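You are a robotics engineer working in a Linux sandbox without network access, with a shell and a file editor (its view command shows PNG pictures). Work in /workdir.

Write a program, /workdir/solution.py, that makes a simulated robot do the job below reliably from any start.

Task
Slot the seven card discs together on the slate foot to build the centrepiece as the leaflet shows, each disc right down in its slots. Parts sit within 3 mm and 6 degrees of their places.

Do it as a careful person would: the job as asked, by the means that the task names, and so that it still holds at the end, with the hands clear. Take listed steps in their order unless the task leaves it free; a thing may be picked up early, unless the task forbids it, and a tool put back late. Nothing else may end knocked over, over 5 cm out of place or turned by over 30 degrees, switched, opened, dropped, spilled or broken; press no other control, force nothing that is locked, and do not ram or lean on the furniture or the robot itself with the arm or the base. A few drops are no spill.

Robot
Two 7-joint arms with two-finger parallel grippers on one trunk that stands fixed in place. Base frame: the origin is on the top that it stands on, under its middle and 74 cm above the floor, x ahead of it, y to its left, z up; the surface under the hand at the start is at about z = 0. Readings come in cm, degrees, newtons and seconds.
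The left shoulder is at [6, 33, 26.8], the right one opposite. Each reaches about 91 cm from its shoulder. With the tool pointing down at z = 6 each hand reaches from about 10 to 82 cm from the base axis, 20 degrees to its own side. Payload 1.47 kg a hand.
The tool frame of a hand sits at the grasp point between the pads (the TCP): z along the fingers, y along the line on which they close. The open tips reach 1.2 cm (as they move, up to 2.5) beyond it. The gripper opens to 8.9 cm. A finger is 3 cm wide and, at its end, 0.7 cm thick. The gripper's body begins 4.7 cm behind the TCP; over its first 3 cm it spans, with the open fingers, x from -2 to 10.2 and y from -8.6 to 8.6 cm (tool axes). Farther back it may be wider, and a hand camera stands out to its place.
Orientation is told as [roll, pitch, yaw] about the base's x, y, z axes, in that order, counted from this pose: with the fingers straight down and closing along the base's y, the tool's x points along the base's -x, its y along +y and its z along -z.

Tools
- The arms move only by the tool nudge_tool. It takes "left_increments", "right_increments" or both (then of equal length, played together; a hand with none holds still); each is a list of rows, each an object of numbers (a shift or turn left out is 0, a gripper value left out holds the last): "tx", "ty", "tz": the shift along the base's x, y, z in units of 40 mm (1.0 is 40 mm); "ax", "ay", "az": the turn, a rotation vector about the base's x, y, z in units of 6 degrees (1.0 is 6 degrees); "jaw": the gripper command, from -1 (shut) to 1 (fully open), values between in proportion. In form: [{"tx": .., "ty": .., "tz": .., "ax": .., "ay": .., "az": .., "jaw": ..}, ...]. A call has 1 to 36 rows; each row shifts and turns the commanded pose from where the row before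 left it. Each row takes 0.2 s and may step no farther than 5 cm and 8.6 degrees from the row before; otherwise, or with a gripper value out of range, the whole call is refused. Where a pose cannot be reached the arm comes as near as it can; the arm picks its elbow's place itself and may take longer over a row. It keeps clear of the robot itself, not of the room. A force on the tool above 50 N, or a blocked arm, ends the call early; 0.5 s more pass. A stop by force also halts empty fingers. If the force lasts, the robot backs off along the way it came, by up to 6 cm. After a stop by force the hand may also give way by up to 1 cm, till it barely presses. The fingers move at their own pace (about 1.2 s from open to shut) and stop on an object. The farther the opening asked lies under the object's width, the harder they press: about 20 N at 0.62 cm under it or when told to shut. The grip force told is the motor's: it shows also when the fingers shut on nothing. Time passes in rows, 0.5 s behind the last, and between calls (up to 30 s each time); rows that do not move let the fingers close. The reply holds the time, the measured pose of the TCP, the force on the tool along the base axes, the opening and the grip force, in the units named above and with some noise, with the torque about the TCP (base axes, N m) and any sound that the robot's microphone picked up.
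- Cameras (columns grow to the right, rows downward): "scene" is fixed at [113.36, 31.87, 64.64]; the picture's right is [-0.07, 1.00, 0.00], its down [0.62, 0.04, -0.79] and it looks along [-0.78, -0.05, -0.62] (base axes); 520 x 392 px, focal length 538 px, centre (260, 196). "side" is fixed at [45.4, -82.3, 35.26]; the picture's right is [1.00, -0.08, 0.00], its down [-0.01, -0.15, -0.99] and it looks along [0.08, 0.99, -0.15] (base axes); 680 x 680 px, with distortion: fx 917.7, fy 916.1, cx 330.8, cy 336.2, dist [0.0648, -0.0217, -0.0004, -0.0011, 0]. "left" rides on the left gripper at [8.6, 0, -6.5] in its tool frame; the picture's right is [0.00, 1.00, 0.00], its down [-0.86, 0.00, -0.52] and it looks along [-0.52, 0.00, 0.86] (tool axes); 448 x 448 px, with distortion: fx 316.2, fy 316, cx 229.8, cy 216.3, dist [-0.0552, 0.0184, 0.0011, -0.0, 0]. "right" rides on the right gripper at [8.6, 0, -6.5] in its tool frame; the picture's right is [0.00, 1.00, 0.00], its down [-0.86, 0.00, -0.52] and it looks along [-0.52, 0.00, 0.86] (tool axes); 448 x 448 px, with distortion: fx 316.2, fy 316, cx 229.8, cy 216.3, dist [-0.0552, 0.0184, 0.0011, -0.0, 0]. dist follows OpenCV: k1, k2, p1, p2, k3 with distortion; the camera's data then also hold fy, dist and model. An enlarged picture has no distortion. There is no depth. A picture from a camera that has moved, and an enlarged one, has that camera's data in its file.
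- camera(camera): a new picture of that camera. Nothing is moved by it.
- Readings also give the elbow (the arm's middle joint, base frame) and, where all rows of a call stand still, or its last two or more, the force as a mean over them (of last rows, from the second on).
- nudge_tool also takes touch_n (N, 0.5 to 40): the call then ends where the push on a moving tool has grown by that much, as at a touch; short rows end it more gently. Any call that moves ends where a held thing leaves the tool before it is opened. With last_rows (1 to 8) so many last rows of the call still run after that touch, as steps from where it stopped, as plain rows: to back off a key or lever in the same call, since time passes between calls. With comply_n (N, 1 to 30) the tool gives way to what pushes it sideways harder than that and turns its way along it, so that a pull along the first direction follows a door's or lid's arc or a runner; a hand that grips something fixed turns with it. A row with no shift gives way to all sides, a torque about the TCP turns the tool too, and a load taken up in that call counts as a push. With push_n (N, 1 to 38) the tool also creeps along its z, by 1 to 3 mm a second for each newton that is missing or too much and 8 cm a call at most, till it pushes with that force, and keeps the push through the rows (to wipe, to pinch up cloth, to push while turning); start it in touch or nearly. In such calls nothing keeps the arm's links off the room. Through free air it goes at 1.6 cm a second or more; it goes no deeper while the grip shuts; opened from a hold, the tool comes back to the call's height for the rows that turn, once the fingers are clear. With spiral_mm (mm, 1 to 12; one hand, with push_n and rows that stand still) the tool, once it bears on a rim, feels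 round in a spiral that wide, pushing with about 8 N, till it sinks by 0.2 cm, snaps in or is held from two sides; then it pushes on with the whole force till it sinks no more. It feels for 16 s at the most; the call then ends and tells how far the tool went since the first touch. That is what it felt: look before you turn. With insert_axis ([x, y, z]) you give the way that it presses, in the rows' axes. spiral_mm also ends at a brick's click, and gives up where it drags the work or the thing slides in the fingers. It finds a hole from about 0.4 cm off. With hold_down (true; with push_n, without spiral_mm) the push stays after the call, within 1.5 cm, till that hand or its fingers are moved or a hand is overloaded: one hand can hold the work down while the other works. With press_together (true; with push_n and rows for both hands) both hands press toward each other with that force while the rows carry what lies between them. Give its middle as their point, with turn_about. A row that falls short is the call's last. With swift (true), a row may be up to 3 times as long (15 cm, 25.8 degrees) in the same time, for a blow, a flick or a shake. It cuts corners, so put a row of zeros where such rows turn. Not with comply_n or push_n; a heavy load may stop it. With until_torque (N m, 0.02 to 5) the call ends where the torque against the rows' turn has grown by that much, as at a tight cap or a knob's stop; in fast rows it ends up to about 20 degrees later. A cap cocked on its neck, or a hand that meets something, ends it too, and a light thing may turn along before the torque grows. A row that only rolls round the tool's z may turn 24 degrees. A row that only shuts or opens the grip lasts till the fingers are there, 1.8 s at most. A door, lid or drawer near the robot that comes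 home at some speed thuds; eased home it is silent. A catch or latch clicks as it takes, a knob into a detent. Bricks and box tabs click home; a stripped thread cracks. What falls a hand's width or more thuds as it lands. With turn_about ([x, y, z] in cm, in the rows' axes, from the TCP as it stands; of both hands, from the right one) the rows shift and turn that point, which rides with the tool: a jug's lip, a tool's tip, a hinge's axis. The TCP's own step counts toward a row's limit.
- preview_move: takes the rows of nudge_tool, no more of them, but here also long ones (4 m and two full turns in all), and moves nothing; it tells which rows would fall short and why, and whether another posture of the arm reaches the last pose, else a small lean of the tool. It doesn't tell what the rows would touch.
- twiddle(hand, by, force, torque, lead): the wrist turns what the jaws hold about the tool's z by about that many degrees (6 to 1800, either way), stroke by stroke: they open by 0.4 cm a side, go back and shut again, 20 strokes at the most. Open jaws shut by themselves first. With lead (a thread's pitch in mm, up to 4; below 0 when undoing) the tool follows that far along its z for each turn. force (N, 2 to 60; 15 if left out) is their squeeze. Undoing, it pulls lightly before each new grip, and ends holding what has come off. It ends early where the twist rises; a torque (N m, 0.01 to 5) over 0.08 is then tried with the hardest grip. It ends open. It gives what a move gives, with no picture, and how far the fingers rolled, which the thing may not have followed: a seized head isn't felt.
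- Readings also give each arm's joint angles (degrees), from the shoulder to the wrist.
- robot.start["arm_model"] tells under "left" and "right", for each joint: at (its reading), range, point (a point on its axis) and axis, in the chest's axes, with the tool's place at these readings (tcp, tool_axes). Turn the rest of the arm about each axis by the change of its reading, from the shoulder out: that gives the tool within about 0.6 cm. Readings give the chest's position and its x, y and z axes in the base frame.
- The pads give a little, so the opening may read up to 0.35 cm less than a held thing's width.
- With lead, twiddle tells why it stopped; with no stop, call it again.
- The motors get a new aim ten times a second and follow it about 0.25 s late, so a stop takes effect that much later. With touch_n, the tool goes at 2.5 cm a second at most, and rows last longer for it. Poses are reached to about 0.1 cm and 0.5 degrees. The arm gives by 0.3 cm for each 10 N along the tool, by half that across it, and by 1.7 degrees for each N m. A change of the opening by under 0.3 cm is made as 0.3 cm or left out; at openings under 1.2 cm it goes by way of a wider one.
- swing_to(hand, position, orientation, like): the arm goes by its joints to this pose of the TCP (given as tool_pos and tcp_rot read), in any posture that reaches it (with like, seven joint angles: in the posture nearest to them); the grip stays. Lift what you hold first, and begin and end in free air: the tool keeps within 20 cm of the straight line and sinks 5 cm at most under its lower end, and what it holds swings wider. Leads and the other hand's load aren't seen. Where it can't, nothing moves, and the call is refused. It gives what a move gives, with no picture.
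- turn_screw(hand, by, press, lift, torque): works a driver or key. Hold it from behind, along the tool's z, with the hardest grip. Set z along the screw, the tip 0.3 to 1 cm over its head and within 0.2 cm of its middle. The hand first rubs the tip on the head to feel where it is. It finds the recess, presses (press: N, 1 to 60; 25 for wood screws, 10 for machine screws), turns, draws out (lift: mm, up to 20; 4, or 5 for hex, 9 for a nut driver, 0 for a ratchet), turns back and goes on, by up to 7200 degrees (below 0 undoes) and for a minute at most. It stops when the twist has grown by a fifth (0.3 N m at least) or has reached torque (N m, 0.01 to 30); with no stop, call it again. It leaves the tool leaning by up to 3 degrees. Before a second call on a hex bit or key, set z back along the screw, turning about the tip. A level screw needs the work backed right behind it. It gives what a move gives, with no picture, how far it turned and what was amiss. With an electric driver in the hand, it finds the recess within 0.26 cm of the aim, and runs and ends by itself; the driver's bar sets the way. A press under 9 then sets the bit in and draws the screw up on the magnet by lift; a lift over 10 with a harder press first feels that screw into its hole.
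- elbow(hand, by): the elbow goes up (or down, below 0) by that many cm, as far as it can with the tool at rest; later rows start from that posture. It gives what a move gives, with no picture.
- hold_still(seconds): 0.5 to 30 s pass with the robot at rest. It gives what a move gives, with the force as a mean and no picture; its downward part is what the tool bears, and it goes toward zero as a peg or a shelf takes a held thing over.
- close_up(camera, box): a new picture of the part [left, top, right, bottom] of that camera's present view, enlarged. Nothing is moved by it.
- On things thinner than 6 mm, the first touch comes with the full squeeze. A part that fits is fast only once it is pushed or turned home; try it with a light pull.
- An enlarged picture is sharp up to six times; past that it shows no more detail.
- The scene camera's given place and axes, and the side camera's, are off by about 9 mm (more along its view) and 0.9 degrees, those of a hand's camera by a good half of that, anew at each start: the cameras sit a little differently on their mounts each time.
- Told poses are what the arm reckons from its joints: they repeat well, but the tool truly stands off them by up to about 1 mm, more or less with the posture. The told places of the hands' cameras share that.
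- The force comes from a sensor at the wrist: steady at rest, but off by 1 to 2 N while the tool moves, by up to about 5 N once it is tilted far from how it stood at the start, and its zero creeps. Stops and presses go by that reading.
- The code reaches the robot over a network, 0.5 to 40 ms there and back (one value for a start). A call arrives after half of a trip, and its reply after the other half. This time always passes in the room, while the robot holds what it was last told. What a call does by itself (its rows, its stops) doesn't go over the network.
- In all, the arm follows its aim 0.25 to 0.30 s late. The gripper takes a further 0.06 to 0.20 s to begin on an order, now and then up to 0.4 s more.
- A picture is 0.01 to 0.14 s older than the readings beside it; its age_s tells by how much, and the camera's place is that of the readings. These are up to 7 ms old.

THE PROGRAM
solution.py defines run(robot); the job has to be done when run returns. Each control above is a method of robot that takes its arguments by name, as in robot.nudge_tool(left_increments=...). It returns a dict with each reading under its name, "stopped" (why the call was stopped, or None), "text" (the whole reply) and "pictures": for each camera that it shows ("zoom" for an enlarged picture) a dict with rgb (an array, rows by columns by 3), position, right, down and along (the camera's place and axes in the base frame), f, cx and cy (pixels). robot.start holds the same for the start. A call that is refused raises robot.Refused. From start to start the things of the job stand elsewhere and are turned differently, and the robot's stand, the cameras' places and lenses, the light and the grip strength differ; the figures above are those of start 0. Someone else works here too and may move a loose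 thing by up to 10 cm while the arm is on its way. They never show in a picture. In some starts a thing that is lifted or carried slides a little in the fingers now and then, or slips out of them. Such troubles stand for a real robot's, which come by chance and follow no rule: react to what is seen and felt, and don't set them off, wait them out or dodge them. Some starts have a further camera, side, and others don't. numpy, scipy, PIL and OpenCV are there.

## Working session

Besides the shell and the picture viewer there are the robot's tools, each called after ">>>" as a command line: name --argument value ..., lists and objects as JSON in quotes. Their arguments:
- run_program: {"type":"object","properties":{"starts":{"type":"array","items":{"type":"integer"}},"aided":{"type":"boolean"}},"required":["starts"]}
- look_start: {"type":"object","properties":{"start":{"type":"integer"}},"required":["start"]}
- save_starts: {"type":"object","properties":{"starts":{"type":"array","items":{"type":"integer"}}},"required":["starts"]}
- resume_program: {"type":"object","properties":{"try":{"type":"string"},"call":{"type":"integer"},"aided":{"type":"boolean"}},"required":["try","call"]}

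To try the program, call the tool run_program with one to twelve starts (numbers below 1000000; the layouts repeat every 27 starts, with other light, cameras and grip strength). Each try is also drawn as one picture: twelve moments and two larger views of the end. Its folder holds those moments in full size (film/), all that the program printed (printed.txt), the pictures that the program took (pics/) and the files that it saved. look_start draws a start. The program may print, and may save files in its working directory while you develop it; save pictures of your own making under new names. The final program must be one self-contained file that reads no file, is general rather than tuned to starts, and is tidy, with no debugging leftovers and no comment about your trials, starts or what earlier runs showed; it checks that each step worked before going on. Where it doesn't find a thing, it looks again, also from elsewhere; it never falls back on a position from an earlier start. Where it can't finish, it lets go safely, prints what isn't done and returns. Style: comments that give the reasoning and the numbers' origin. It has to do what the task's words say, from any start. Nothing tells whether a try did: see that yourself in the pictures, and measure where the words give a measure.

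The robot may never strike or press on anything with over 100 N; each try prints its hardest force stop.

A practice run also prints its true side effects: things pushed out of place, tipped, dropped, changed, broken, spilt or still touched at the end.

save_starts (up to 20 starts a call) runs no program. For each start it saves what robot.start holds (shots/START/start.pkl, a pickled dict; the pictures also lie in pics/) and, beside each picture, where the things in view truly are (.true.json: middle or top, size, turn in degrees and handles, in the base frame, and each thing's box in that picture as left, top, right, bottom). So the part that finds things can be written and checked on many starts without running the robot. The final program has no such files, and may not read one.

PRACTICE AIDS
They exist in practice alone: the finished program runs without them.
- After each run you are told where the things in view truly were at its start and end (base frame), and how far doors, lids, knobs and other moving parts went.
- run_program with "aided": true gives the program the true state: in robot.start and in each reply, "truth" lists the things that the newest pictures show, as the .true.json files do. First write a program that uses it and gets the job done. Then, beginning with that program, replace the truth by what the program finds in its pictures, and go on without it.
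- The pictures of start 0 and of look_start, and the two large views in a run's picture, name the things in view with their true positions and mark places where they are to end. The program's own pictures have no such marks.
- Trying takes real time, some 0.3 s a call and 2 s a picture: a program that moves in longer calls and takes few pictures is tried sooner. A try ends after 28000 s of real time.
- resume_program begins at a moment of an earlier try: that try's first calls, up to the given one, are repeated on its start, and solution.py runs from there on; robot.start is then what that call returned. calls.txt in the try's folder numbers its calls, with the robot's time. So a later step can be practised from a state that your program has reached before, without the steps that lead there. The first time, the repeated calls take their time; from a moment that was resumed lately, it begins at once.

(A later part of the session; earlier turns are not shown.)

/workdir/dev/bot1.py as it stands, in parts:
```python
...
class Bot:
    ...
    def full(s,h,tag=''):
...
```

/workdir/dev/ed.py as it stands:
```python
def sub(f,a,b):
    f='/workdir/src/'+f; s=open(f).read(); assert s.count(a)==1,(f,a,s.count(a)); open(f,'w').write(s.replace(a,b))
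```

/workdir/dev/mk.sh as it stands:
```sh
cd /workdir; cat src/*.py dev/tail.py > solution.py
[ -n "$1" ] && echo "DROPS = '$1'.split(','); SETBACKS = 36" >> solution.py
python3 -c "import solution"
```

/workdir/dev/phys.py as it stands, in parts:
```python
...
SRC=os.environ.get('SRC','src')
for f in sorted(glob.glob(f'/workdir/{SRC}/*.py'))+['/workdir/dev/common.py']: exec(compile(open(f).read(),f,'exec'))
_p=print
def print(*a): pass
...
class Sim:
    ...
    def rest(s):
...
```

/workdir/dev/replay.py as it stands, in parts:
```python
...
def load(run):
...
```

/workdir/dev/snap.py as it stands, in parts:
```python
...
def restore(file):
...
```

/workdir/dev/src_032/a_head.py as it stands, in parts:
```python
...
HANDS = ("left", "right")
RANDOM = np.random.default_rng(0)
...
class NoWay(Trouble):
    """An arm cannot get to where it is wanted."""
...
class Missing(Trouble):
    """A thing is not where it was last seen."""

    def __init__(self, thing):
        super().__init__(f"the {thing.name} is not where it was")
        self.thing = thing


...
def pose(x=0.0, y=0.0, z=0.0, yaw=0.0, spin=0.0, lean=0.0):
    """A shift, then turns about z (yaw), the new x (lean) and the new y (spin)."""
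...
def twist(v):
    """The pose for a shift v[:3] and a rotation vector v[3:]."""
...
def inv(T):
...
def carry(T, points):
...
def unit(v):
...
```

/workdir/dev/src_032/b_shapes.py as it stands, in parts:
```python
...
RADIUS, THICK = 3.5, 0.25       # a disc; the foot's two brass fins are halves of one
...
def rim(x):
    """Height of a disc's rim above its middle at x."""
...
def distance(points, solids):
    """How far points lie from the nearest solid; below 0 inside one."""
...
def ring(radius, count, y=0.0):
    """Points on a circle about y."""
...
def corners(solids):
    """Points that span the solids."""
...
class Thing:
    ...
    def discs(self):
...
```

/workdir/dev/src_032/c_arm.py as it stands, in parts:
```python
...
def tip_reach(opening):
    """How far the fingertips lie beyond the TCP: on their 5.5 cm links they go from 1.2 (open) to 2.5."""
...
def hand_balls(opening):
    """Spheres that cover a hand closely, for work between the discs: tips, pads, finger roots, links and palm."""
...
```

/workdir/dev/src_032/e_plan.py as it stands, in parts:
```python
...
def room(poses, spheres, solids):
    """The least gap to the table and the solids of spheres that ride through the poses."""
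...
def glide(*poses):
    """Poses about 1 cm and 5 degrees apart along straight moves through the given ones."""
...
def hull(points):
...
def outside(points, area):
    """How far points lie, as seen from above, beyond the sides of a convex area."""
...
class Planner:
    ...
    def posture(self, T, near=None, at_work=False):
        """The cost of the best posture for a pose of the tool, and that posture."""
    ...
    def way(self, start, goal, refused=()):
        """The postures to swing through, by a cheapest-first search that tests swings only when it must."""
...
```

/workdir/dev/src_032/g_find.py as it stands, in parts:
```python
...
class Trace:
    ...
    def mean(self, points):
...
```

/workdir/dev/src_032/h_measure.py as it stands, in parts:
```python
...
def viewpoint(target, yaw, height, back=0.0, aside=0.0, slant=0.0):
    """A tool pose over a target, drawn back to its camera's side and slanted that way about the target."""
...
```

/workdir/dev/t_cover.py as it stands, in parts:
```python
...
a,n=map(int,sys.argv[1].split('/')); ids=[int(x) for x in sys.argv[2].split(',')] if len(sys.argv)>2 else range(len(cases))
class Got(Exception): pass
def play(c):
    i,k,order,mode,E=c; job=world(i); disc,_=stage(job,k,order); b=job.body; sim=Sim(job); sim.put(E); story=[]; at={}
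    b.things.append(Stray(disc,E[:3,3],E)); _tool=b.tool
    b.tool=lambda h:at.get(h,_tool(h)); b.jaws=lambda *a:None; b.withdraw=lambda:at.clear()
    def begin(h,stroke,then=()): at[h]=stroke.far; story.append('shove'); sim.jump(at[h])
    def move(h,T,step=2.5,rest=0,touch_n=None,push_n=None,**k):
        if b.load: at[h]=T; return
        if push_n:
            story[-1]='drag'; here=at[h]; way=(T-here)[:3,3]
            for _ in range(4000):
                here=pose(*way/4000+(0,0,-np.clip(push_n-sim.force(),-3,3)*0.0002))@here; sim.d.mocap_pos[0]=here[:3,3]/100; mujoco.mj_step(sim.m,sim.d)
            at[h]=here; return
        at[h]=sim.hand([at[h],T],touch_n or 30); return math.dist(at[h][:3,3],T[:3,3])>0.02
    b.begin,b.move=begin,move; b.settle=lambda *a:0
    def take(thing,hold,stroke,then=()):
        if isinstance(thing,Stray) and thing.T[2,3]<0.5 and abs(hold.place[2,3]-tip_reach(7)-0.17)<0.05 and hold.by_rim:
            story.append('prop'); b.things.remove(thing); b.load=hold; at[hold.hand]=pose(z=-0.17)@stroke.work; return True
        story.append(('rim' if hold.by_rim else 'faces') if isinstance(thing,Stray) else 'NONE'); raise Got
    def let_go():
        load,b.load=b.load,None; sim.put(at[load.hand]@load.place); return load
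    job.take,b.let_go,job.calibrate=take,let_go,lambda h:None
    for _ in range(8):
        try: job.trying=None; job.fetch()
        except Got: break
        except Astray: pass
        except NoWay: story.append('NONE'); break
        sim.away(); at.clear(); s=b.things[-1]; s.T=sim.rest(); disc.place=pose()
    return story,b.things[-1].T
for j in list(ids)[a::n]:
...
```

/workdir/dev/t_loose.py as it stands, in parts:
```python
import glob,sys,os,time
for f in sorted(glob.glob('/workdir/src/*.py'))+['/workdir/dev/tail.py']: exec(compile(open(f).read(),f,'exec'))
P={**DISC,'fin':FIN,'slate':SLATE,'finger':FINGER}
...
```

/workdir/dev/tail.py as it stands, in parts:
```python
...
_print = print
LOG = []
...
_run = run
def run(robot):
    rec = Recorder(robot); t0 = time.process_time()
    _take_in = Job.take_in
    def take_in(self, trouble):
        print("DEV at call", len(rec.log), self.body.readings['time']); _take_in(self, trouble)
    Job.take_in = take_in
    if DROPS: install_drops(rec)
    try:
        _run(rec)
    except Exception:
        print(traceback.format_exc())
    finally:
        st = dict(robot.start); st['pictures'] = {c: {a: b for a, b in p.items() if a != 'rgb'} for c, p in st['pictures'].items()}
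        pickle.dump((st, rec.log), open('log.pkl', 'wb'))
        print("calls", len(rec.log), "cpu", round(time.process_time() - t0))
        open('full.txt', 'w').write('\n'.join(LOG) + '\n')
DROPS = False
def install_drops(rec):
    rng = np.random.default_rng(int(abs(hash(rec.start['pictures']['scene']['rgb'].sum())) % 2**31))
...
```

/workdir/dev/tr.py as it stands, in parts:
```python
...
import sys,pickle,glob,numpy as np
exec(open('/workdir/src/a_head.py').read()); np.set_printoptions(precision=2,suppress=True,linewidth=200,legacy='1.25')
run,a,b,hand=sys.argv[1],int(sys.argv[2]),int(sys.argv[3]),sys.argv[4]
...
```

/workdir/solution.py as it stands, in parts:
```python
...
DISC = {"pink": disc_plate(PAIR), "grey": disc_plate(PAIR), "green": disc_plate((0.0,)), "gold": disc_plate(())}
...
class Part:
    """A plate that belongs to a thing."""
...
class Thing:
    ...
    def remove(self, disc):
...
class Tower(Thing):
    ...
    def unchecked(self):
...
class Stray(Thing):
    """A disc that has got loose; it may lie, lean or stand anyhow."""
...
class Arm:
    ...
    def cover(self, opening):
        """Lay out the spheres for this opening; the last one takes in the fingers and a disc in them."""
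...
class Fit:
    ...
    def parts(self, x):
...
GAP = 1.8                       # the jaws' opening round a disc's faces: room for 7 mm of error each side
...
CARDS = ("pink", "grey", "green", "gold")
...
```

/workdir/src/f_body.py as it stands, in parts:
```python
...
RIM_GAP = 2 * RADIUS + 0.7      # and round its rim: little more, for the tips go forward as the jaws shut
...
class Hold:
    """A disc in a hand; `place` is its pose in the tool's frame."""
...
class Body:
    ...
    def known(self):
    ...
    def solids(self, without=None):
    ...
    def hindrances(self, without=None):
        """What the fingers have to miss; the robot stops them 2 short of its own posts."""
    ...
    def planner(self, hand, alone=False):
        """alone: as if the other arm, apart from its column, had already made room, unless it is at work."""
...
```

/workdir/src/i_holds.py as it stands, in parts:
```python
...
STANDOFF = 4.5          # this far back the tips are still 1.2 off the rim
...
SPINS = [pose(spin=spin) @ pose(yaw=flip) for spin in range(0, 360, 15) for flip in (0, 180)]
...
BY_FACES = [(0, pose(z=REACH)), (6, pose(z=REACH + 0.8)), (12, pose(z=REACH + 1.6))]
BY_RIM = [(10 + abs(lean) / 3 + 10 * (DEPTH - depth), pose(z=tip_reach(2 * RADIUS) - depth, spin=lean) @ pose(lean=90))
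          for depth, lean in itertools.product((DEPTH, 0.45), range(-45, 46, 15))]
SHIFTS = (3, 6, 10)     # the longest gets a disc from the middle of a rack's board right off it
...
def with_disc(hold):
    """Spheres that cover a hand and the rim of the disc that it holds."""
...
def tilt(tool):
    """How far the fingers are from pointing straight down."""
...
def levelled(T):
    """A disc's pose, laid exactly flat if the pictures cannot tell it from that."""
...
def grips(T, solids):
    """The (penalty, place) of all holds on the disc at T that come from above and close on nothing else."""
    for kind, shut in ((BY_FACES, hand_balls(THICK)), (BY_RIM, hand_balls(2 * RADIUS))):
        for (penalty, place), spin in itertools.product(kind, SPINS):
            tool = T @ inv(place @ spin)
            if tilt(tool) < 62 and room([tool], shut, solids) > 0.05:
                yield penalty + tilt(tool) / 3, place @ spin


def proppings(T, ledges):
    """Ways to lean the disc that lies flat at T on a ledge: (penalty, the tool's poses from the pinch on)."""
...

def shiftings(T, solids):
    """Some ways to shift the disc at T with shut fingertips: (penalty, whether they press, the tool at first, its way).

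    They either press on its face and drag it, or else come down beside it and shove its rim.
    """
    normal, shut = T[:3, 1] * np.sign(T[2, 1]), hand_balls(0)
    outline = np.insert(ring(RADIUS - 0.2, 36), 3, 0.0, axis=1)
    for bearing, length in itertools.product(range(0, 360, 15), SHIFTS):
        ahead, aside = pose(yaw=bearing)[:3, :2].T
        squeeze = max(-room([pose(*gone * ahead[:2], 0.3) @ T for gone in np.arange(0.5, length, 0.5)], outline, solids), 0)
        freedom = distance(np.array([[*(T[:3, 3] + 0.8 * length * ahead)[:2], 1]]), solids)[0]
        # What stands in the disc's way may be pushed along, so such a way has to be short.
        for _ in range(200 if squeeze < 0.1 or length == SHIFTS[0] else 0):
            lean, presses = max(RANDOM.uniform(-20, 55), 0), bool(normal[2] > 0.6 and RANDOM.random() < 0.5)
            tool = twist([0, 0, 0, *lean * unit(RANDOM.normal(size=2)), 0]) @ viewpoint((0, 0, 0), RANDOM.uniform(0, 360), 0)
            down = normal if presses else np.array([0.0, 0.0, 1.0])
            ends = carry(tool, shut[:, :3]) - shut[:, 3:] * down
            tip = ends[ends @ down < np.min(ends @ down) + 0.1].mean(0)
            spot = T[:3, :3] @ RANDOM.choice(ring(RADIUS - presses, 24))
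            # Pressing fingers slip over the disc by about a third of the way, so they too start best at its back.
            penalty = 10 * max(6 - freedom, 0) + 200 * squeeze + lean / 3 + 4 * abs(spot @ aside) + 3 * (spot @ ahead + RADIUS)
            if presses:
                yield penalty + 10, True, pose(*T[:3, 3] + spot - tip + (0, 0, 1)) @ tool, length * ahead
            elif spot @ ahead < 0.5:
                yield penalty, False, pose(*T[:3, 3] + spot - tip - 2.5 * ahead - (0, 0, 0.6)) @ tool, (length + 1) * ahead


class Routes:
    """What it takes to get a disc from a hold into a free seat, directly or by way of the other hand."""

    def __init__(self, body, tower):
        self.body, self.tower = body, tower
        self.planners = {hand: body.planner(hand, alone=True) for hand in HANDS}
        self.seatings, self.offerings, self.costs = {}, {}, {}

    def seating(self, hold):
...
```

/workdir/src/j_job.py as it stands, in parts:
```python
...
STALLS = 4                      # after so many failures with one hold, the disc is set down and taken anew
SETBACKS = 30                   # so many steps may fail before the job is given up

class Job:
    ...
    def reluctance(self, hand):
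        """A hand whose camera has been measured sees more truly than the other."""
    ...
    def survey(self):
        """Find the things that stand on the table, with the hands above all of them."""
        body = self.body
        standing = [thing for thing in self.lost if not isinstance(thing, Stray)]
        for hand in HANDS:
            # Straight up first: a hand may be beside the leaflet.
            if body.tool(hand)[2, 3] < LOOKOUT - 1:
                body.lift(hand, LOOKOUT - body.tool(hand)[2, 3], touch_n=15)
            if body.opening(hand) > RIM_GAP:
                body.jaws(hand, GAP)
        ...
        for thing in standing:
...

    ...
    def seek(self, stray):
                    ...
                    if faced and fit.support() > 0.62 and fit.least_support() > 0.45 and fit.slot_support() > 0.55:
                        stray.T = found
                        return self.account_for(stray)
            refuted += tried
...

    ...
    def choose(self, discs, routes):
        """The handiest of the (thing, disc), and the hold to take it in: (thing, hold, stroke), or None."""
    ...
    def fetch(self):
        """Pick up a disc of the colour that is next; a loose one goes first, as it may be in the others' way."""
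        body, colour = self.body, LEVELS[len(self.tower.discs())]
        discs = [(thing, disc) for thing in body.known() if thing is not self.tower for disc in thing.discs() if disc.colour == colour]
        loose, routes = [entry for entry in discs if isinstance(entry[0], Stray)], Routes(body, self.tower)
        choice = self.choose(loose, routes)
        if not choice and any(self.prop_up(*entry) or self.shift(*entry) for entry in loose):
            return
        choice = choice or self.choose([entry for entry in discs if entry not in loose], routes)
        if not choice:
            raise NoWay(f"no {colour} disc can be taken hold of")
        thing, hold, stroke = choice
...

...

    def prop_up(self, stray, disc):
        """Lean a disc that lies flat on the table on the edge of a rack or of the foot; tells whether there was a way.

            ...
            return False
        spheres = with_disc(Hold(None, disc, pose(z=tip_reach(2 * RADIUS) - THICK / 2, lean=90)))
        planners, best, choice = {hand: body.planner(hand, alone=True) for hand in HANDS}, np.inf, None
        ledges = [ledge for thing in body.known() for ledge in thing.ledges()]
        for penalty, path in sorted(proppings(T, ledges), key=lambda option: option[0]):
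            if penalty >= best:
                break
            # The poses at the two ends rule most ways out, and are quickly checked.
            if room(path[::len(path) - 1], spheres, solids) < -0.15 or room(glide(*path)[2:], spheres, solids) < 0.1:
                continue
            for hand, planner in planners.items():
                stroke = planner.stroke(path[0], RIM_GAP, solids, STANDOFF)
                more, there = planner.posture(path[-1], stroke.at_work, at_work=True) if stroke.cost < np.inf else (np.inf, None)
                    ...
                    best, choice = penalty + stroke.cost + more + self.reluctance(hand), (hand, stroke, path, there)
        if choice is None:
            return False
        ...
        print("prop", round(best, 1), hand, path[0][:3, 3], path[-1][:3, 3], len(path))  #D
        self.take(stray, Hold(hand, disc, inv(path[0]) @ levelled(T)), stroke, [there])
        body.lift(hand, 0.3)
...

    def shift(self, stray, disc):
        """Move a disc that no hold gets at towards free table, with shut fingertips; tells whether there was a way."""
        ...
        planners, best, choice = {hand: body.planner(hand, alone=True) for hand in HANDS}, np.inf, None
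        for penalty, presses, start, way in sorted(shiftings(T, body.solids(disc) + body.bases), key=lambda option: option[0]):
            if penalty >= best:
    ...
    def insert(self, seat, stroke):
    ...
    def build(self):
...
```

```bash
cd /workdir && cat > /tmp/e2.py <<'EOF'
import sys,re; sys.path.insert(0,'/workdir/dev')
from ed import sub
sub('i_holds.py','def shiftings(T, solids):','def shiftings(T, solids, cramp):')
sub('i_holds.py',"        freedom = distance(np.array([[*(T[:3, 3] + 0.8 * length * ahead)[:2], 1]]), solids)[0]\n","        outcome = cramp(T[:2, 3] + 0.8 * length * ahead[:2]) + 200 * squeeze\n")
sub('i_holds.py',"penalty = 10 * max(6 - freedom, 0) + 200 * squeeze + lean / 3","penalty = outcome + lean / 3")
sub('j_job.py',"sorted(shiftings(T, body.solids(disc) + body.bases), key=lambda option: option[0]):","sorted(ways, key=lambda option: option[0]):")
sub('j_job.py',"""        planners, best, choice = {hand: body.planner(hand, alone=True) for hand in HANDS}, np.inf, None
        for penalty, presses,""","""        planners, best, choice = {hand: body.planner(hand, alone=True) for hand in HANDS}, np.inf, None
        table = ConvexHull(body.table)

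        def cramp(spot):
            \"\"\"A disc is best left with room for the open fingers round it, for the palm over it, and far from the table's edge.\"\"\"
            low, high = distance(np.array([(*spot, 1), (*spot, 7)]), solids)
            return 10 * max(6 - low, 0) + 5 * max(10 - high, 0) + 20 * max(outside(spot, table) + 10, 0)

        ways = shiftings(T, body.solids(disc) + body.bases, cramp)
        for penalty, presses,""")
s=open('/workdir/src/j_job.py').read()
a=s.index('    def prop_up(self'); b=s.index('        if choice is None:',a)
print(s[a:b])
sub('j_job.py',"def prop_up(self, stray, disc):","def prop_up(self, stray, disc, routes):")
sub('j_job.py',"""        spheres = with_disc(Hold(None, disc, pose(z=tip_reach(2 * RADIUS) - THICK / 2, lean=90)))
        planners, best, choice = {hand: body.planner(hand, alone=True) for hand in HANDS}, np.inf, None
        ledges = [ledge for thing in body.known() for ledge in thing.ledges()]
        for penalty, path in sorted(proppings(T, ledges), key=lambda option: option[0]):
            if penalty >= best:
                break
""","""        place = pose(z=tip_reach(2 * RADIUS) - THICK / 2, lean=90)
        spheres, best, choice = with_disc(Hold(None, disc, place)), np.inf, None
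        ledges = [ledge for thing in body.known() for ledge in thing.ledges()]

        @functools.cache
        def serves(index):
            \"\"\"Whether the disc can be taken from that ledge, with the hindrances a little nearer than they seem.\"\"\"
            return self.choose([(disc, leaning(ledges[index]))], routes, 0.15)

        for penalty, path, index in sorted(proppings(T, ledges), key=lambda option: option[0]):
            if penalty >= best:
                break
""")
EOF
sed -n '/def choose/,/return choice/p' src/j_job.py; grep -n "def proppings" -A14 src/i_holds.py
```

```text
    def choose(self, discs, routes):
        """The handiest of the (thing, disc), and the hold to take it in: (thing, hold, stroke), or None."""
        body, options = self.body, []
        for thing, disc in discs:
            T = levelled(thing.T @ disc.place)
            for (penalty, place), hand in itertools.product(list(grips(T, body.hindrances(disc))), HANDS):
                hold = Hold(hand, disc, place)
                options.append((penalty + self.reluctance(hand) + routes.cost(hold), thing, hold, T))
        best, choice = np.inf, None
        for cost, thing, hold, T in sorted(options, key=lambda option: option[0]):
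            if cost >= best:
                break
            stroke = routes.planners[hold.hand].stroke(T @ inv(hold.place), hold.opening, body.hindrances(hold.disc), STANDOFF)
            if cost + stroke.cost < best:
                best, choice = cost + stroke.cost, (thing, hold, stroke)
        if choice: print("choose", round(best, 1), choice[0].name, choice[1].hand, "rim" * choice[1].by_rim, "tilt", round(tilt(choice[2].work)), "route", round(routes.cost(choice[1]), 1))  #D
        return choice
45:def proppings(T, ledges):
46-    """Ways to lean the disc that lies flat at T on a ledge: (penalty, the tool's poses from the pinch on)."""
47-    reach = tip_reach(2 * RADIUS)
48-    for ledge, flip in itertools.product(ledges, (0, 180)):
49-        slope = math.degrees(math.asin(ledge[2, 3] / (2 * RADIUS - OVERLAP)))
50-        end = pose(z=0.3) @ ledge @ pose(spin=slope) @ pose(RADIUS - OVERLAP, 0, reach, flip) @ DOWN
51-        before = pose(*(OVERLAP + 0.5) * ledge[:3, 0]) @ end
52-        # The way is just above the table, or else over the discs in the racks.
53-        for turned, rise in itertools.product((0, -30, 30, -60, 60, -90, 90), (0, RACK_DISC_Z + RADIUS + 1)):
54-            start = viewpoint((*T[:2, 3], 0), angles(ledge)[0] + flip + turned, reach + 0.3)
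55-            path = [start, pose(z=rise) @ start, pose(z=rise) @ before, before, end] if rise else [start, before, end]
56-            yield math.dist(start[:3, 3], before[:3, 3]) + abs(turned) / 5 + 5 * rise, path
57-
58-
59-def shiftings(T, solids):
```

```bash
cd /workdir && python3 - <<'EOF'
s=open('/tmp/e2.py').read()
s=s[:s.index("s=open('/workdir/src/j_job.py')")]
exec(s)
s=open('/workdir/src/j_job.py').read()
a=s.index('    def prop_up(self'); b=s.index('        if choice is None:',a)
new='''    def prop_up(self, stray, disc, T, routes):
        """Lean a disc that lies flat on the table on the edge of a rack or of the foot; tells whether there was a way.

        On the table the very ends of the fingers only just get hold of its rim, so it is kept low;
        once it leans they can reach well past the rim.
        """
        if T[2, 3] > 0.5:
            return False
        body, place = self.body, pose(z=tip_reach(2 * RADIUS) - THICK / 2, lean=90)
        solids, spheres = body.hindrances(disc), with_disc(Hold(None, disc, place))
        best, choice, sequels = np.inf, None, {}
        ledges = [ledge for thing in body.known() for ledge in thing.ledges()]
        for penalty, path in sorted(proppings(T, ledges), key=lambda option: option[0]):
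            if penalty >= best:
                break
            # The poses at the two ends rule most ways out, and are quickly checked.
            if room(path[::len(path) - 1], spheres, solids) < -0.15 or room(glide(*path)[2:], spheres, solids) < 0.1:
                continue
            # A ledge is of use only if the disc can be taken from it.
            spot = tuple(path[-1][:2, 3].round(1))
            if spot not in sequels:
                sequel = self.choose([(stray, disc, pose(z=-0.3) @ path[-1] @ place)], routes)
                sequels[spot] = sequel[2].cost if sequel else np.inf
            for hand, planner in routes.planners.items() if sequels[spot] < np.inf else ():
                stroke = planner.stroke(path[0], RIM_GAP, solids, STANDOFF)
                more, there = planner.posture(path[-1], stroke.at_work, at_work=True) if stroke.cost < np.inf else (np.inf, None)
                cost = penalty + stroke.cost + more + sequels[spot] + self.reluctance(hand)
                if cost < best:
                    best, choice = cost, (hand, stroke, path, there)
'''
open('/workdir/src/j_job.py','w').write(s[:a]+new+s[b:])
sub('j_job.py',"inv(path[0]) @ levelled(T)), stroke","inv(path[0]) @ T), stroke")
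sub('j_job.py','''        """The handiest of the (thing, disc), and''','''        """The handiest of the (thing, disc, pose), and''')
sub('j_job.py','''        for thing, disc in discs:
            T = levelled(thing.T @ disc.place)
''','''        for thing, disc, T in discs:
''')
sub('j_job.py','''        discs = [(thing, disc) for thing in body.known() if thing is not self.tower for disc in thing.discs() if disc.colour == colour]
''','''        discs = [(thing, disc, levelled(thing.T @ disc.place)) for thing in body.known() if thing is not self.tower
                 for disc in thing.discs() if disc.colour == colour]
''')
sub('j_job.py','self.prop_up(*entry) or self.shift(*entry)','self.prop_up(*entry, routes) or self.shift(*entry[1:], routes)')
sub('j_job.py','[entry for entry in discs if entry not in loose]','[entry for entry in discs if entry[0] in self.racks]')
sub('j_job.py','def shift(self, stray, disc):','def shift(self, disc, T, routes):')
sub('j_job.py','''        body = self.body
        T, solids, shut = levelled(stray.T @ disc.place), body.hindrances(disc), hand_balls(0)
        planners, best, choice = {hand: body.planner(hand, alone=True) for hand in HANDS}, np.inf, None
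        table = ConvexHull(body.table)
''','''        body, best, choice = self.body, np.inf, None
        solids, shut, table = body.hindrances(disc), hand_balls(0), ConvexHull(body.table)
''')
sub('j_job.py','''            for hand, planner in planners.items():
                stroke = planner.stroke(start, 0, body.hindrances())''','''            for hand, planner in routes.planners.items():
                stroke = planner.stroke(start, 0, body.hindrances())''')
EOF
export OMP_NUM_THREADS=1 OPENBLAS_NUM_THREADS=1; IDS=36,132,180,260,13,41,97,113,117,129,157,165; (timeout 560 python3 dev/t_cover.py 0/2 $IDS > view/c0.txt 2>&1 & timeout 560 python3 dev/t_cover.py 1/2 $IDS > view/c1.txt 2>&1; wait); cat view/c0.txt view/c1.txt
```

```text
36 lay 8 k 6 rack [31.5 10.2  1.7] nz 1.00 drag shove prop drag rim  19s
180 lay 7 k 0 swing [ 16.8 -22.    1.2] nz 0.95 drag rim  5s
13 lay 20 k 3 rack [ 20.  -24.1   1.7] nz 1.00 drag drag prop drag prop drag drag prop STUCK [ 22.2 -29.5   1.1] nz 0.96 82s
97 lay 12 k 1 rack [  5.5 -24.1   1.7] nz 1.00 drag drag drag drag drag prop drag rim  55s
117 lay 2 k 1 tower [37.8 32.6  1.6] nz 0.90 drag rim  4s
157 lay 15 k 1 tower [ 14.6 -25.    1.2] nz 0.95 drag drag drag prop rim  36s
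132 lay 23 k 6 tower [ 8.5 -0.6  0.1] nz 1.00 drag drag drag drag drag drag drag drag STUCK [ 8.5 -5.6  0.1] nz 1.00 39s
260 lay 39 k 6 rack [  5.7 -24.5   1.7] nz 1.00 drag drag shove shove drag drag rim  32s
41 lay 15 k 3 tower [ 15.9 -37.7   0.2] nz 1.00 drag drag drag prop rim  55s
113 lay 36 k 6 tower [36.6 38.7  0.2] nz 1.00 drag prop rim  10s
129 lay 20 k 5 swing [ 17.4 -29.7   1.1] nz 0.96 drag drag prop drag rim  41s
165 lay 30 k 6 swing [34.  27.4  0.1] nz 1.00 drag prop rim  9s
```

```bash
cd /workdir && python3 - <<'EOF'
p='/workdir/dev/t_cover.py'; s=open(p).read()
s=s.replace("s=b.things[-1]; s.T=sim.rest(); disc.place=pose()","s=b.things[-1]; was=s.T; s.T=sim.rest(); disc.place=pose(); track.append(s.T)\n        if os.environ.get('V'): _p('   ',story[-1],'->',s.T[:3,3].round(2),s.T[:3,1].round(2),'' if was is None else ('meant',was[:3,3].round(2),was[:3,1].round(2)))")
s=s.replace("story=[]; at={}","story=[]; at={}; track=[E]")
s=s.replace("    return story,b.things[-1].T","""    if os.environ.get('V'):
        im=np.full((700,700,3),255,np.uint8); px=lambda P:np.rint(np.c_[350-9*(P[...,1]-E[1,3]),350-9*(P[...,0]-E[0,3])]).astype(np.int32)
        cv2.fillPoly(im,[px(hull(b.table))],(220,220,170))
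        for x in b.solids(disc)+b.bases: cv2.polylines(im,[px(hull(corners([x])[:,:2]))],True,(0,0,0),1)
        for m,T in enumerate(track): cv2.polylines(im,[px(carry(T,ring(3.5,30)))],True,(0,0,255),1); cv2.putText(im,str(m),px(T[None,:3,3])[0].tolist(),0,0.5,(255,0,0),1)
        cv2.imwrite(f'/workdir/view/case_{j}.png',im)
    return story,b.things[-1].T""")
s=s.replace("class Got(","if os.environ.get('V'): print=_p; np.set_printoptions(precision=1,suppress=True)\nclass Got(")
open(p,'w').write(s)
EOF
export OMP_NUM_THREADS=1 OPENBLAS_NUM_THREADS=1 V=1; IDS=13,132,97,41; (timeout 560 python3 dev/t_cover.py 0/2 $IDS > view/c0.txt 2>&1 & timeout 560 python3 dev/t_cover.py 1/2 $IDS > view/c1.txt 2>&1; wait); cat view/c0.txt view/c1.txt | grep -v "^choose" | cut -c1-170; python3 -c "
import cv2,numpy as np
i=[cv2.imread(f'view/case_{j}.png') for j in (13,132,97,41)]
cv2.imwrite('view/a.jpg',np.vstack([np.hstack(i[:2]),np.hstack(i[2:])]))"
```

```text
shift 52.4 left press [ 20.2 -21.6   5.2] tilt 0 [ -0. -10.   0.]
    drag -> [ 20.  -30.1   1. ] [-0.   0.3 -1. ] ('meant', array([ 20. , -24.1,   1.7]), array([ 0., -0., -1.]))
shift 39.3 left press [ 19.6 -28.4   5.1] tilt 9 [ 3.  -5.2  0. ]
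    drag -> [ 20.9 -31.5   0.1] [-0.  0. -1.] ('meant', array([ 20. , -30.1,   1. ]), array([-0. ,  0.3, -1. ]))
prop 50.7 left [ 20.9 -31.5   2.1] [ 22.2 -30.    3.1] 3
    prop -> [ 22.2 -29.5   1.1] [-0.   0.3 -1. ] ('meant', array([ 22.2, -29.4,   0.8]), array([-0. ,  0.3, -1. ]))
shift 46.8 left press [ 23.8 -29.1   5. ] tilt 0 [-1.6 -5.8  0. ]
    drag -> [ 21.6 -31.3   0.1] [ 0. -0. -1.] ('meant', array([ 22.2, -29.5,   1.1]), array([-0. ,  0.3, -1. ]))
prop 69.8 left [ 21.6 -31.3   2.1] [ 22.2 -30.    3.1] 3
    prop -> [ 22.2 -29.5   1.1] [-0.   0.3 -1. ] ('meant', array([ 22.2, -29.4,   0.8]), array([-0. ,  0.3, -1. ]))
shift 54.0 right press [ 25.5 -30.4   4.5] tilt 38 [ 2.6 -9.7  0. ]
    drag -> [ 22.5 -31.2   0.1] [ 0. -0. -1.] ('meant', array([ 22.2, -29.5,   1.1]), array([-0. ,  0.3, -1. ]))
prop 61.9 left [ 22.5 -31.2   2.1] [ 22.2 -30.    3.1] 3
    prop -> [ 22.2 -29.5   1.1] [-0.   0.3 -1. ] ('meant', array([ 22.2, -29.4,   0.8]), array([-0. ,  0.3, -1. ]))
shift 58.4 right press [ 21.2 -28.1   5.5] tilt 26 [ 5.  -8.7  0. ]
    drag -> [ 22.3 -29.7   1.1] [-0.   0.3 -1. ] ('meant', array([ 22.2, -29.5,   1.1]), array([-0. ,  0.3, -1. ]))
13 lay 20 k 3 rack [ 20.  -24.1   1.7] nz 1.00 drag drag prop drag prop drag prop drag STUCK [ 22.3 -29.7   1.1] nz 0.96 86s
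shift 97.4 left press [  4.2 -21.4   5.2] tilt 17 [-8.7  5.   0. ]
    drag -> [  3.4 -22.7   1.4] [-0.2 -0.3  0.9] ('meant', array([  5.5, -24.1,   1.7]), array([-0. , -0.1,  1. ]))
shift 75.6 left press [  1.8 -20.7   5.5] tilt 0 [-7.1  7.1  0. ]
    drag -> [  2.6 -22.4   1.4] [-0.3 -0.2  0.9] ('meant', array([  3.4, -22.7,   1.4]), array([-0.2, -0.3,  0.9]))
shift 75.8 left press [ -1.  -22.2   4.1] tilt 3 [-8.7  5.   0. ]
    drag -> [  2.6 -22.4   1.4] [-0.3 -0.2  0.9] ('meant', array([  2.6, -22.4,   1.4]), array([-0.3, -0.2,  0.9]))
shift 71.9 right press [ -0.7 -20.5   4.3] tilt 25 [-8.7  5.   0. ]
    drag -> [  2.5 -22.3   1.3] [-0.3 -0.1  0.9] ('meant', array([  2.6, -22.4,   1.4]), array([-0.3, -0.2,  0.9]))
shift 79.9 right press [  0.1 -20.5   4.4] tilt 30 [-7.1  7.1  0. ]
    drag -> [  2.5 -22.2   1.3] [-0.3 -0.1  0.9] ('meant', array([  2.5, -22.3,   1.3]), array([-0.3, -0.1,  0.9]))
shift 87.3 left press [ -0.3 -21.    4.4] tilt 0 [-8.7  5.   0. ]
    drag -> [  2.4 -22.2   1.3] [-0.3 -0.1  0.9] ('meant', array([  2.5, -22.2,   1.3]), array([-0.3, -0.1,  0.9]))
shift 97.5 left press [  2.3 -20.1   5.4] tilt 0 [-8.7  5.   0. ]
    drag -> [  2.1 -22.1   1.2] [-0.3 -0.   0.9] ('meant', array([  2.4, -22.2,   1.3]), array([-0.3, -0.1,  0.9]))
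shift 96.6 right press [ -0.3 -19.4   4.2] tilt 45 [-5.2  3.   0. ]
    drag -> [  1.8 -21.6   1.2] [-0.3  0.1  0.9] ('meant', array([  2.1, -22.1,   1.2]), array([-0.3, -0. ,  0.9]))
97 lay 12 k 1 rack [  5.5 -24.1   1.7] nz 1.00 drag drag drag drag drag drag drag drag STUCK [  1.8 -21.6   1.2] nz 0.95 81s
shift 190.4 left press [ 9.4 -2.9  3.5] tilt 40 [-0.8 -2.9  0. ]
    drag -> [ 8.4 -1.2  0.1] [-0.  0. -1.] ('meant', array([ 8.5, -0.6,  0.1]), array([ 0., -0., -1.]))
shift 195.0 left press [ 9.6 -4.4  3.4] tilt 37 [-0. -3.  0.]
    drag -> [ 8.4 -2.3  0.1] [ 0. -0. -1.] ('meant', array([ 8.4, -1.2,  0.1]), array([-0.,  0., -1.]))
shift 204.1 right press [10.5  0.1  3.7] tilt 51 [0. 6. 0.]
    drag -> [ 8.5 -1.4  0.1] [-0. -0. -1.] ('meant', array([ 8.4, -2.3,  0.1]), array([ 0., -0., -1.]))
shift 239.1 left press [10.3 -4.1  3.3] tilt 49 [ 0.8 -2.9  0. ]
    drag -> [ 8.7 -2.   0.1] [-0.  0. -1.] ('meant', array([ 8.5, -1.4,  0.1]), array([-0., -0., -1.]))
shift 214.1 left press [ 9.8 -3.9  3.7] tilt 43 [-0.8 -2.9  0. ]
    drag -> [ 8.6 -2.7  0.1] [ 0. -0. -1.] ('meant', array([ 8.7, -2. ,  0.1]), array([-0.,  0., -1.]))
shift 269.9 left press [10.3 -4.3  3.6] tilt 42 [-2.1 -2.1  0. ]
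    drag -> [ 8.  -3.2  0.1] [-0.  0. -1.] ('meant', array([ 8.6, -2.7,  0.1]), array([ 0., -0., -1.]))
shift 174.3 left press [ 9.7 -5.9  3.5] tilt 29 [-0. -6.  0.]
    drag -> [ 8.1 -4.4  0.1] [-0.  0. -1.] ('meant', array([ 8. , -3.2,  0.1]), array([-0.,  0., -1.]))
shift 153.8 left press [10.1 -5.3  3.8] tilt 28 [ 1.6 -5.8  0. ]
    drag -> [ 8.5 -5.6  0.1] [-0.  0. -1.] ('meant', array([ 8.1, -4.4,  0.1]), array([-0.,  0., -1.]))
132 lay 23 k 6 tower [ 8.5 -0.6  0.1] nz 1.00 drag drag drag drag drag drag drag drag STUCK [ 8.5 -5.6  0.1] nz 1.00 40s
shift 76.4 right press [ 18.5 -39.1   3.8] tilt 25 [ 8.7 -5.   0. ]
    drag -> [ 16.6 -38.1   0.1] [ 0. -0. -1.] ('meant', array([ 15.9, -37.6,   0.2]), array([ 0., -0., -1.]))
shift 71.8 right press [ 19.3 -39.6   3.5] tilt 32 [ 7.1 -7.1  0. ]
    drag -> [ 20.2 -41.2   0.1] [ 0. -0. -1.] ('meant', array([ 16.6, -38.1,   0.1]), array([ 0., -0., -1.]))
prop 131.4 right [ 20.2 -41.2   2.1] [ 29.9 -45.2   3.1] 3
    prop -> [ 30.1 -45.7   1.1] [ 0.1 -0.3 -1. ] ('meant', array([ 30.1, -45.8,   0.8]), array([ 0.1, -0.3, -1. ]))
shift 31.9 right press [ 31.2 -47.3   5.3] tilt 0 [-3.   5.2  0. ]
    drag -> [ 29.1 -44.1   0.1] [-0.  0. -1.] ('meant', array([ 30.1, -45.7,   1.1]), array([ 0.1, -0.3, -1. ]))
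prop 43.0 right [ 29.1 -44.1   2.1] [ 27.1 -36.6   3.3] 3
    prop -> [ 26.7 -36.    1.4] [-0.2  0.3 -0.9] ('meant', array([ 26.7, -36. ,   1.1]), array([-0.2,  0.3, -0.9]))
41 lay 15 k 3 tower [ 15.9 -37.7   0.2] nz 1.00 drag drag prop drag prop rim  45s
```

View /workdir/view/a.jpg

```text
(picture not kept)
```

```bash
cd /workdir && python3 - <<'EOF'
import sys; sys.path.insert(0,'/workdir/dev')
from ed import sub
sub('i_holds.py','''    for kind, shut in ((BY_FACES, hand_balls(THICK)), (BY_RIM, hand_balls(2 * RADIUS))):
        for (penalty, place), spin in itertools.product(kind, SPINS):
            tool = T @ inv(place @ spin)
            if tilt(tool) < 62 and room([tool], shut, solids) > 0.05:
                yield penalty + tilt(tool) / 3, place @ spin
''','''    # The spins count from the disc's level diameter, often the only one whose two ends are both free.
    level = pose(spin=-math.degrees(math.atan2(T[2, 0], T[2, 2])))
    for kind, shut in ((BY_FACES, hand_balls(THICK)), (BY_RIM, hand_balls(2 * RADIUS))):
        for (penalty, place), spin in itertools.product(kind, SPINS):
            tool = T @ inv(place @ spin @ level)
            if tilt(tool) < 62 and room([tool], shut, solids) > 0.05:
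                yield penalty + tilt(tool) / 3, place @ spin @ level
''')
s=open('/workdir/src/i_holds.py').read()
a=s.index('def shiftings('); b=s.index('class Routes:')
new='''def shiftings(T, solids, cramp):
    """Some ways to shift the disc at T with shut fingertips: (penalty, whether they press, the tool at first, its way).

    They either press on its face and drag it, or else come down beside it and shove its rim.
    """
    normal, shut = T[:3, 1] * np.sign(T[2, 1]), hand_balls(0)
    outline = np.insert(ring(RADIUS - 0.2, 36), 3, 0.0, axis=1)
    for bearing, length in itertools.product(range(0, 360, 15), SHIFTS):
        (ahead, aside), steps = pose(yaw=bearing)[:3, :2].T, np.arange(0.5, length, 0.5)
        squeeze = max(-room([pose(*step * ahead[:2], 0.3) @ T for step in steps], outline, solids), 0)
        outcomes = [cramp(T[:2, 3] + step * ahead[:2]) + 200 * squeeze - 3 * step for step in steps]
        # What stands in the disc's way may be pushed along, so such a way has to be short.
        for _ in range(200 if squeeze < 0.1 or length == SHIFTS[0] else 0):
            lean, presses = max(RANDOM.uniform(-20, 55), 0), bool(normal[2] > 0.6 and RANDOM.random() < 0.5)
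            tool = twist([0, 0, 0, *lean * unit(RANDOM.normal(size=2)), 0]) @ viewpoint((0, 0, 0), RANDOM.uniform(0, 360), 0)
            down = normal if presses else np.array([0.0, 0.0, 1.0])
            ends = carry(tool, shut[:, :3]) - shut[:, 3:] * down
            tip = ends[ends @ down < np.min(ends @ down) + 0.1].mean(0)
            spot = T[:3, :3] @ RANDOM.choice(ring(RADIUS - presses, 24))
            # Off its middle line the disc turns aside; and pressing fingers slip over it by a third of the way or more.
            gone = (min(0.7 * length, RADIUS - spot @ ahead) if presses else length) * (1 - abs(spot @ aside) / RADIUS)
            penalty = 30 + np.interp(gone, steps, outcomes) + lean / 3
            if presses:
                yield penalty, True, pose(*T[:3, 3] + spot - tip + (0, 0, 1)) @ tool, length * ahead
            elif spot @ ahead < 0.5:
                yield penalty, False, pose(*T[:3, 3] + spot - tip - 2.5 * ahead - (0, 0, 0.6)) @ tool, (length + 1) * ahead


'''
open('/workdir/src/i_holds.py','w').write(s[:a]+new+s[b:])
EOF
cat > /tmp/lv.py <<'EOF'
exec(open('/workdir/dev/snap.py').read())
T=pose(1,2,3,40,77,50); level=pose(spin=-math.degrees(math.atan2(T[2,0],T[2,2]))); _print((T@inv(level))[2,:3])
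level=pose(spin=math.degrees(math.atan2(T[2,0],T[2,2]))); _print((T@inv(level))[2,:3])
EOF
python3 /tmp/lv.py
```

```text
[-0.    0.77  0.64]
[-0.28  0.77 -0.58]
```

```bash
cd /workdir && sed -i 's/for _ in range(8):/for _ in range(10):/' dev/t_cover.py; export OMP_NUM_THREADS=1 OPENBLAS_NUM_THREADS=1; IDS=36,132,180,260,13,41,97,113,117,129,157,165; (timeout 560 python3 dev/t_cover.py 0/2 $IDS > view/c0.txt 2>&1 & timeout 560 python3 dev/t_cover.py 1/2 $IDS > view/c1.txt 2>&1; wait); cat view/c0.txt view/c1.txt
cat > dev/t_next.py <<'EOF'
"""what the present source would do next in these snapshots"""
exec(open('/workdir/dev/snap.py').read())
class Got(Exception): pass
def stop(*a,**k): raise Got
for f in sys.argv[1:]:
    job=restore(f); job.body.jaws=job.take=job.calibrate=stop; t0=time.time(); LOG.clear()
    try: job.fetch()
    except Got: _print(f,LOG[-1],f'{time.time()-t0:.0f}s')
    except Trouble as e: _print(f,e)
EOF
python3 dev/t_next.py snaps/032_start19_0515.pkl snaps/032_start19_0497.pkl snaps/032_start13_0309.pkl snaps/032_start16_0159.pkl snaps/032_start10_0089.pkl snaps/032_start10_0106.pkl
```

```text
36 lay 8 k 6 rack [31.5 10.2  1.7] nz 1.00 drag rim  5s
180 lay 7 k 0 swing [ 16.8 -22.    1.2] nz 0.95 drag rim  5s
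13 lay 20 k 3 rack [ 20.  -24.1   1.7] nz 1.00 drag rim  4s
97 lay 12 k 1 rack [  5.5 -24.1   1.7] nz 1.00 drag drag shove drag drag drag drag prop rim  135s
117 lay 2 k 1 tower [37.8 32.6  1.6] nz 0.90 drag drag rim  6s
157 lay 15 k 1 tower [ 14.6 -25.    1.2] nz 0.95 drag drag drag prop rim  33s
132 lay 23 k 6 tower [ 8.5 -0.6  0.1] nz 1.00 drag drag drag drag drag drag drag drag drag prop STUCK [ 17.4 -10.9   1.4] nz 0.93 55s
260 lay 39 k 6 rack [  5.7 -24.5   1.7] nz 1.00 drag drag drag drag drag drag drag prop rim  157s
41 lay 15 k 3 tower [ 15.9 -37.7   0.2] nz 1.00 drag drag drag prop rim  58s
113 lay 36 k 6 tower [36.6 38.7  0.2] nz 1.00 drag prop rim  9s
129 lay 20 k 5 swing [ 17.4 -29.7   1.1] nz 0.96 drag drag drag drag prop rim  73s
165 lay 30 k 6 swing [34.  27.4  0.1] nz 1.00 drag prop rim  8s
snaps/032_start19_0515.pkl choose 128.8 loose green disc left rim tilt 40 route 64.1 0s
snaps/032_start19_0497.pkl choose 124.5 loose green disc left rim tilt 41 route 64.1 0s
snaps/032_start13_0309.pkl shift 193.9 left  [14.33 -6.8   3.36] tilt 48 [-3.46  2.    0.  ] 8s
snaps/032_start16_0159.pkl shift 70.6 left  [44.53 33.58 10.49] tilt 14 [ 5.5  -9.53  0.  ] 2s
snaps/032_start10_0089.pkl shift 84.5 left press [64.54 44.73  5.19] tilt 1 [7.07 7.07 0.  ] 2s
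snaps/032_start10_0106.pkl shift 15.4 left  [66.85 48.09  4.31] tilt 0 [-9.53 -5.5   0.  ] 2s
```

```bash
cd /workdir && python3 - <<'EOF'
import sys; sys.path.insert(0,'/workdir/dev')
from ed import sub
sub('a_head.py','''    """A thing is not where it was last seen."""

    def __init__(self, thing):
        super().__init__(f"the {thing.name} is not where it was")''','''    """A thing has to be looked for again."""

    def __init__(self, thing, why="is not where it was"):
        super().__init__(f"the {thing.name} {why}")''')
sub('j_job.py','''            raise NoWay(f"no {colour} disc can be taken hold of")''','''            raise Missing((loose or discs)[0][0], f"offers no hold for the next step ({colour})")''')
sub('j_job.py','''                        stray.T = found
''','''                        stray.T, stray.near = found, found[:3, 3]
''')
sub('j_job.py','SETBACKS = 30 ','SETBACKS = 60 ')
p='/workdir/dev/tail.py'; s=open(p).read()
s=s.replace("        _run(rec)\n","        resume(rec).build() if RESTORE else _run(rec)\n")
s=s.replace("DROPS = False\n",'''DROPS = RESTORE = False
def resume(rec):
    import base64, zlib
    st, s = pickle.loads(zlib.decompress(base64.b64decode(RESTORE))); now = rec.start; rec.start = st
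    job = Job(rec); b = job.body; b.readings.update(now); b.table = s['table']; b.camera_errors = s['errors']; job.lost = []
    for h in HANDS: b.arms[h].cover(GAP)
    for kind, name, T, discs in s['things']:
        if kind == 'Stray':
            t = Stray(Part(DISC[discs[0][0]], None, discs[0][0]), T[:3, 3], T); t.parts[0].place = discs[0][1]; b.things.append(t); continue
        t = next(t for t in b.things if t.name == name); t.T = T
        for x in t.discs(): t.remove(x)
        t.parts += [Part(DISC[c], p, c) for c, p in discs]
        for x in t.discs(): job.looks[x] = [{c: 100 * (c != x.colour) for c in CARDS}]
    goal, step = len(job.tower.discs()) + 1, job.step
    job.step = lambda: (len(job.tower.discs()) < goal or job.tower.unchecked()) and step()
    return job
''')
open(p,'w').write(s)
EOF
cat > dev/mkres.py <<'EOF'
"""python3 dev/mkres.py snapfile : build solution.py that goes on from this snapshot for one disc"""
import sys,os,pickle,glob,zlib,base64,cv2,numpy as np
os.system('sh /workdir/dev/mk.sh')
s=pickle.load(open(sys.argv[1],'rb')); d=glob.glob(f"/workdir/runs/{s['run']}*")[0]; st,_=pickle.load(open(d+'/log.pkl','rb')); st.pop('truth',None)
for c,p in st['pictures'].items(): p['rgb']=cv2.imread(f'{d}/pics/000_{c}.png')*0
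open('/workdir/solution.py','a').write(f"SETBACKS = 12\nRESTORE = {base64.b64encode(zlib.compress(pickle.dumps((st,s))))!r}\n")
EOF
python3 dev/mkres.py snaps/032_start13_0309.pkl; ls -la solution.py; tail -3 runs/032_start13/calls.txt | cut -c1-150; tail -2 runs/032_start16/calls.txt | cut -c1-150; tail -2 runs/032_start19/calls.txt | cut -c1-150
```

```text
-rw-r--r-- 1 agent agent 148961 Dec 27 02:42 solution.py
307 450.6 s swing_to
308 451.6 s hold_still
309 451.6 s close_up
157 234.4 s hold_still
158 234.4 s close_up
514 718.6 s hold_still
515 718.6 s close_up
```

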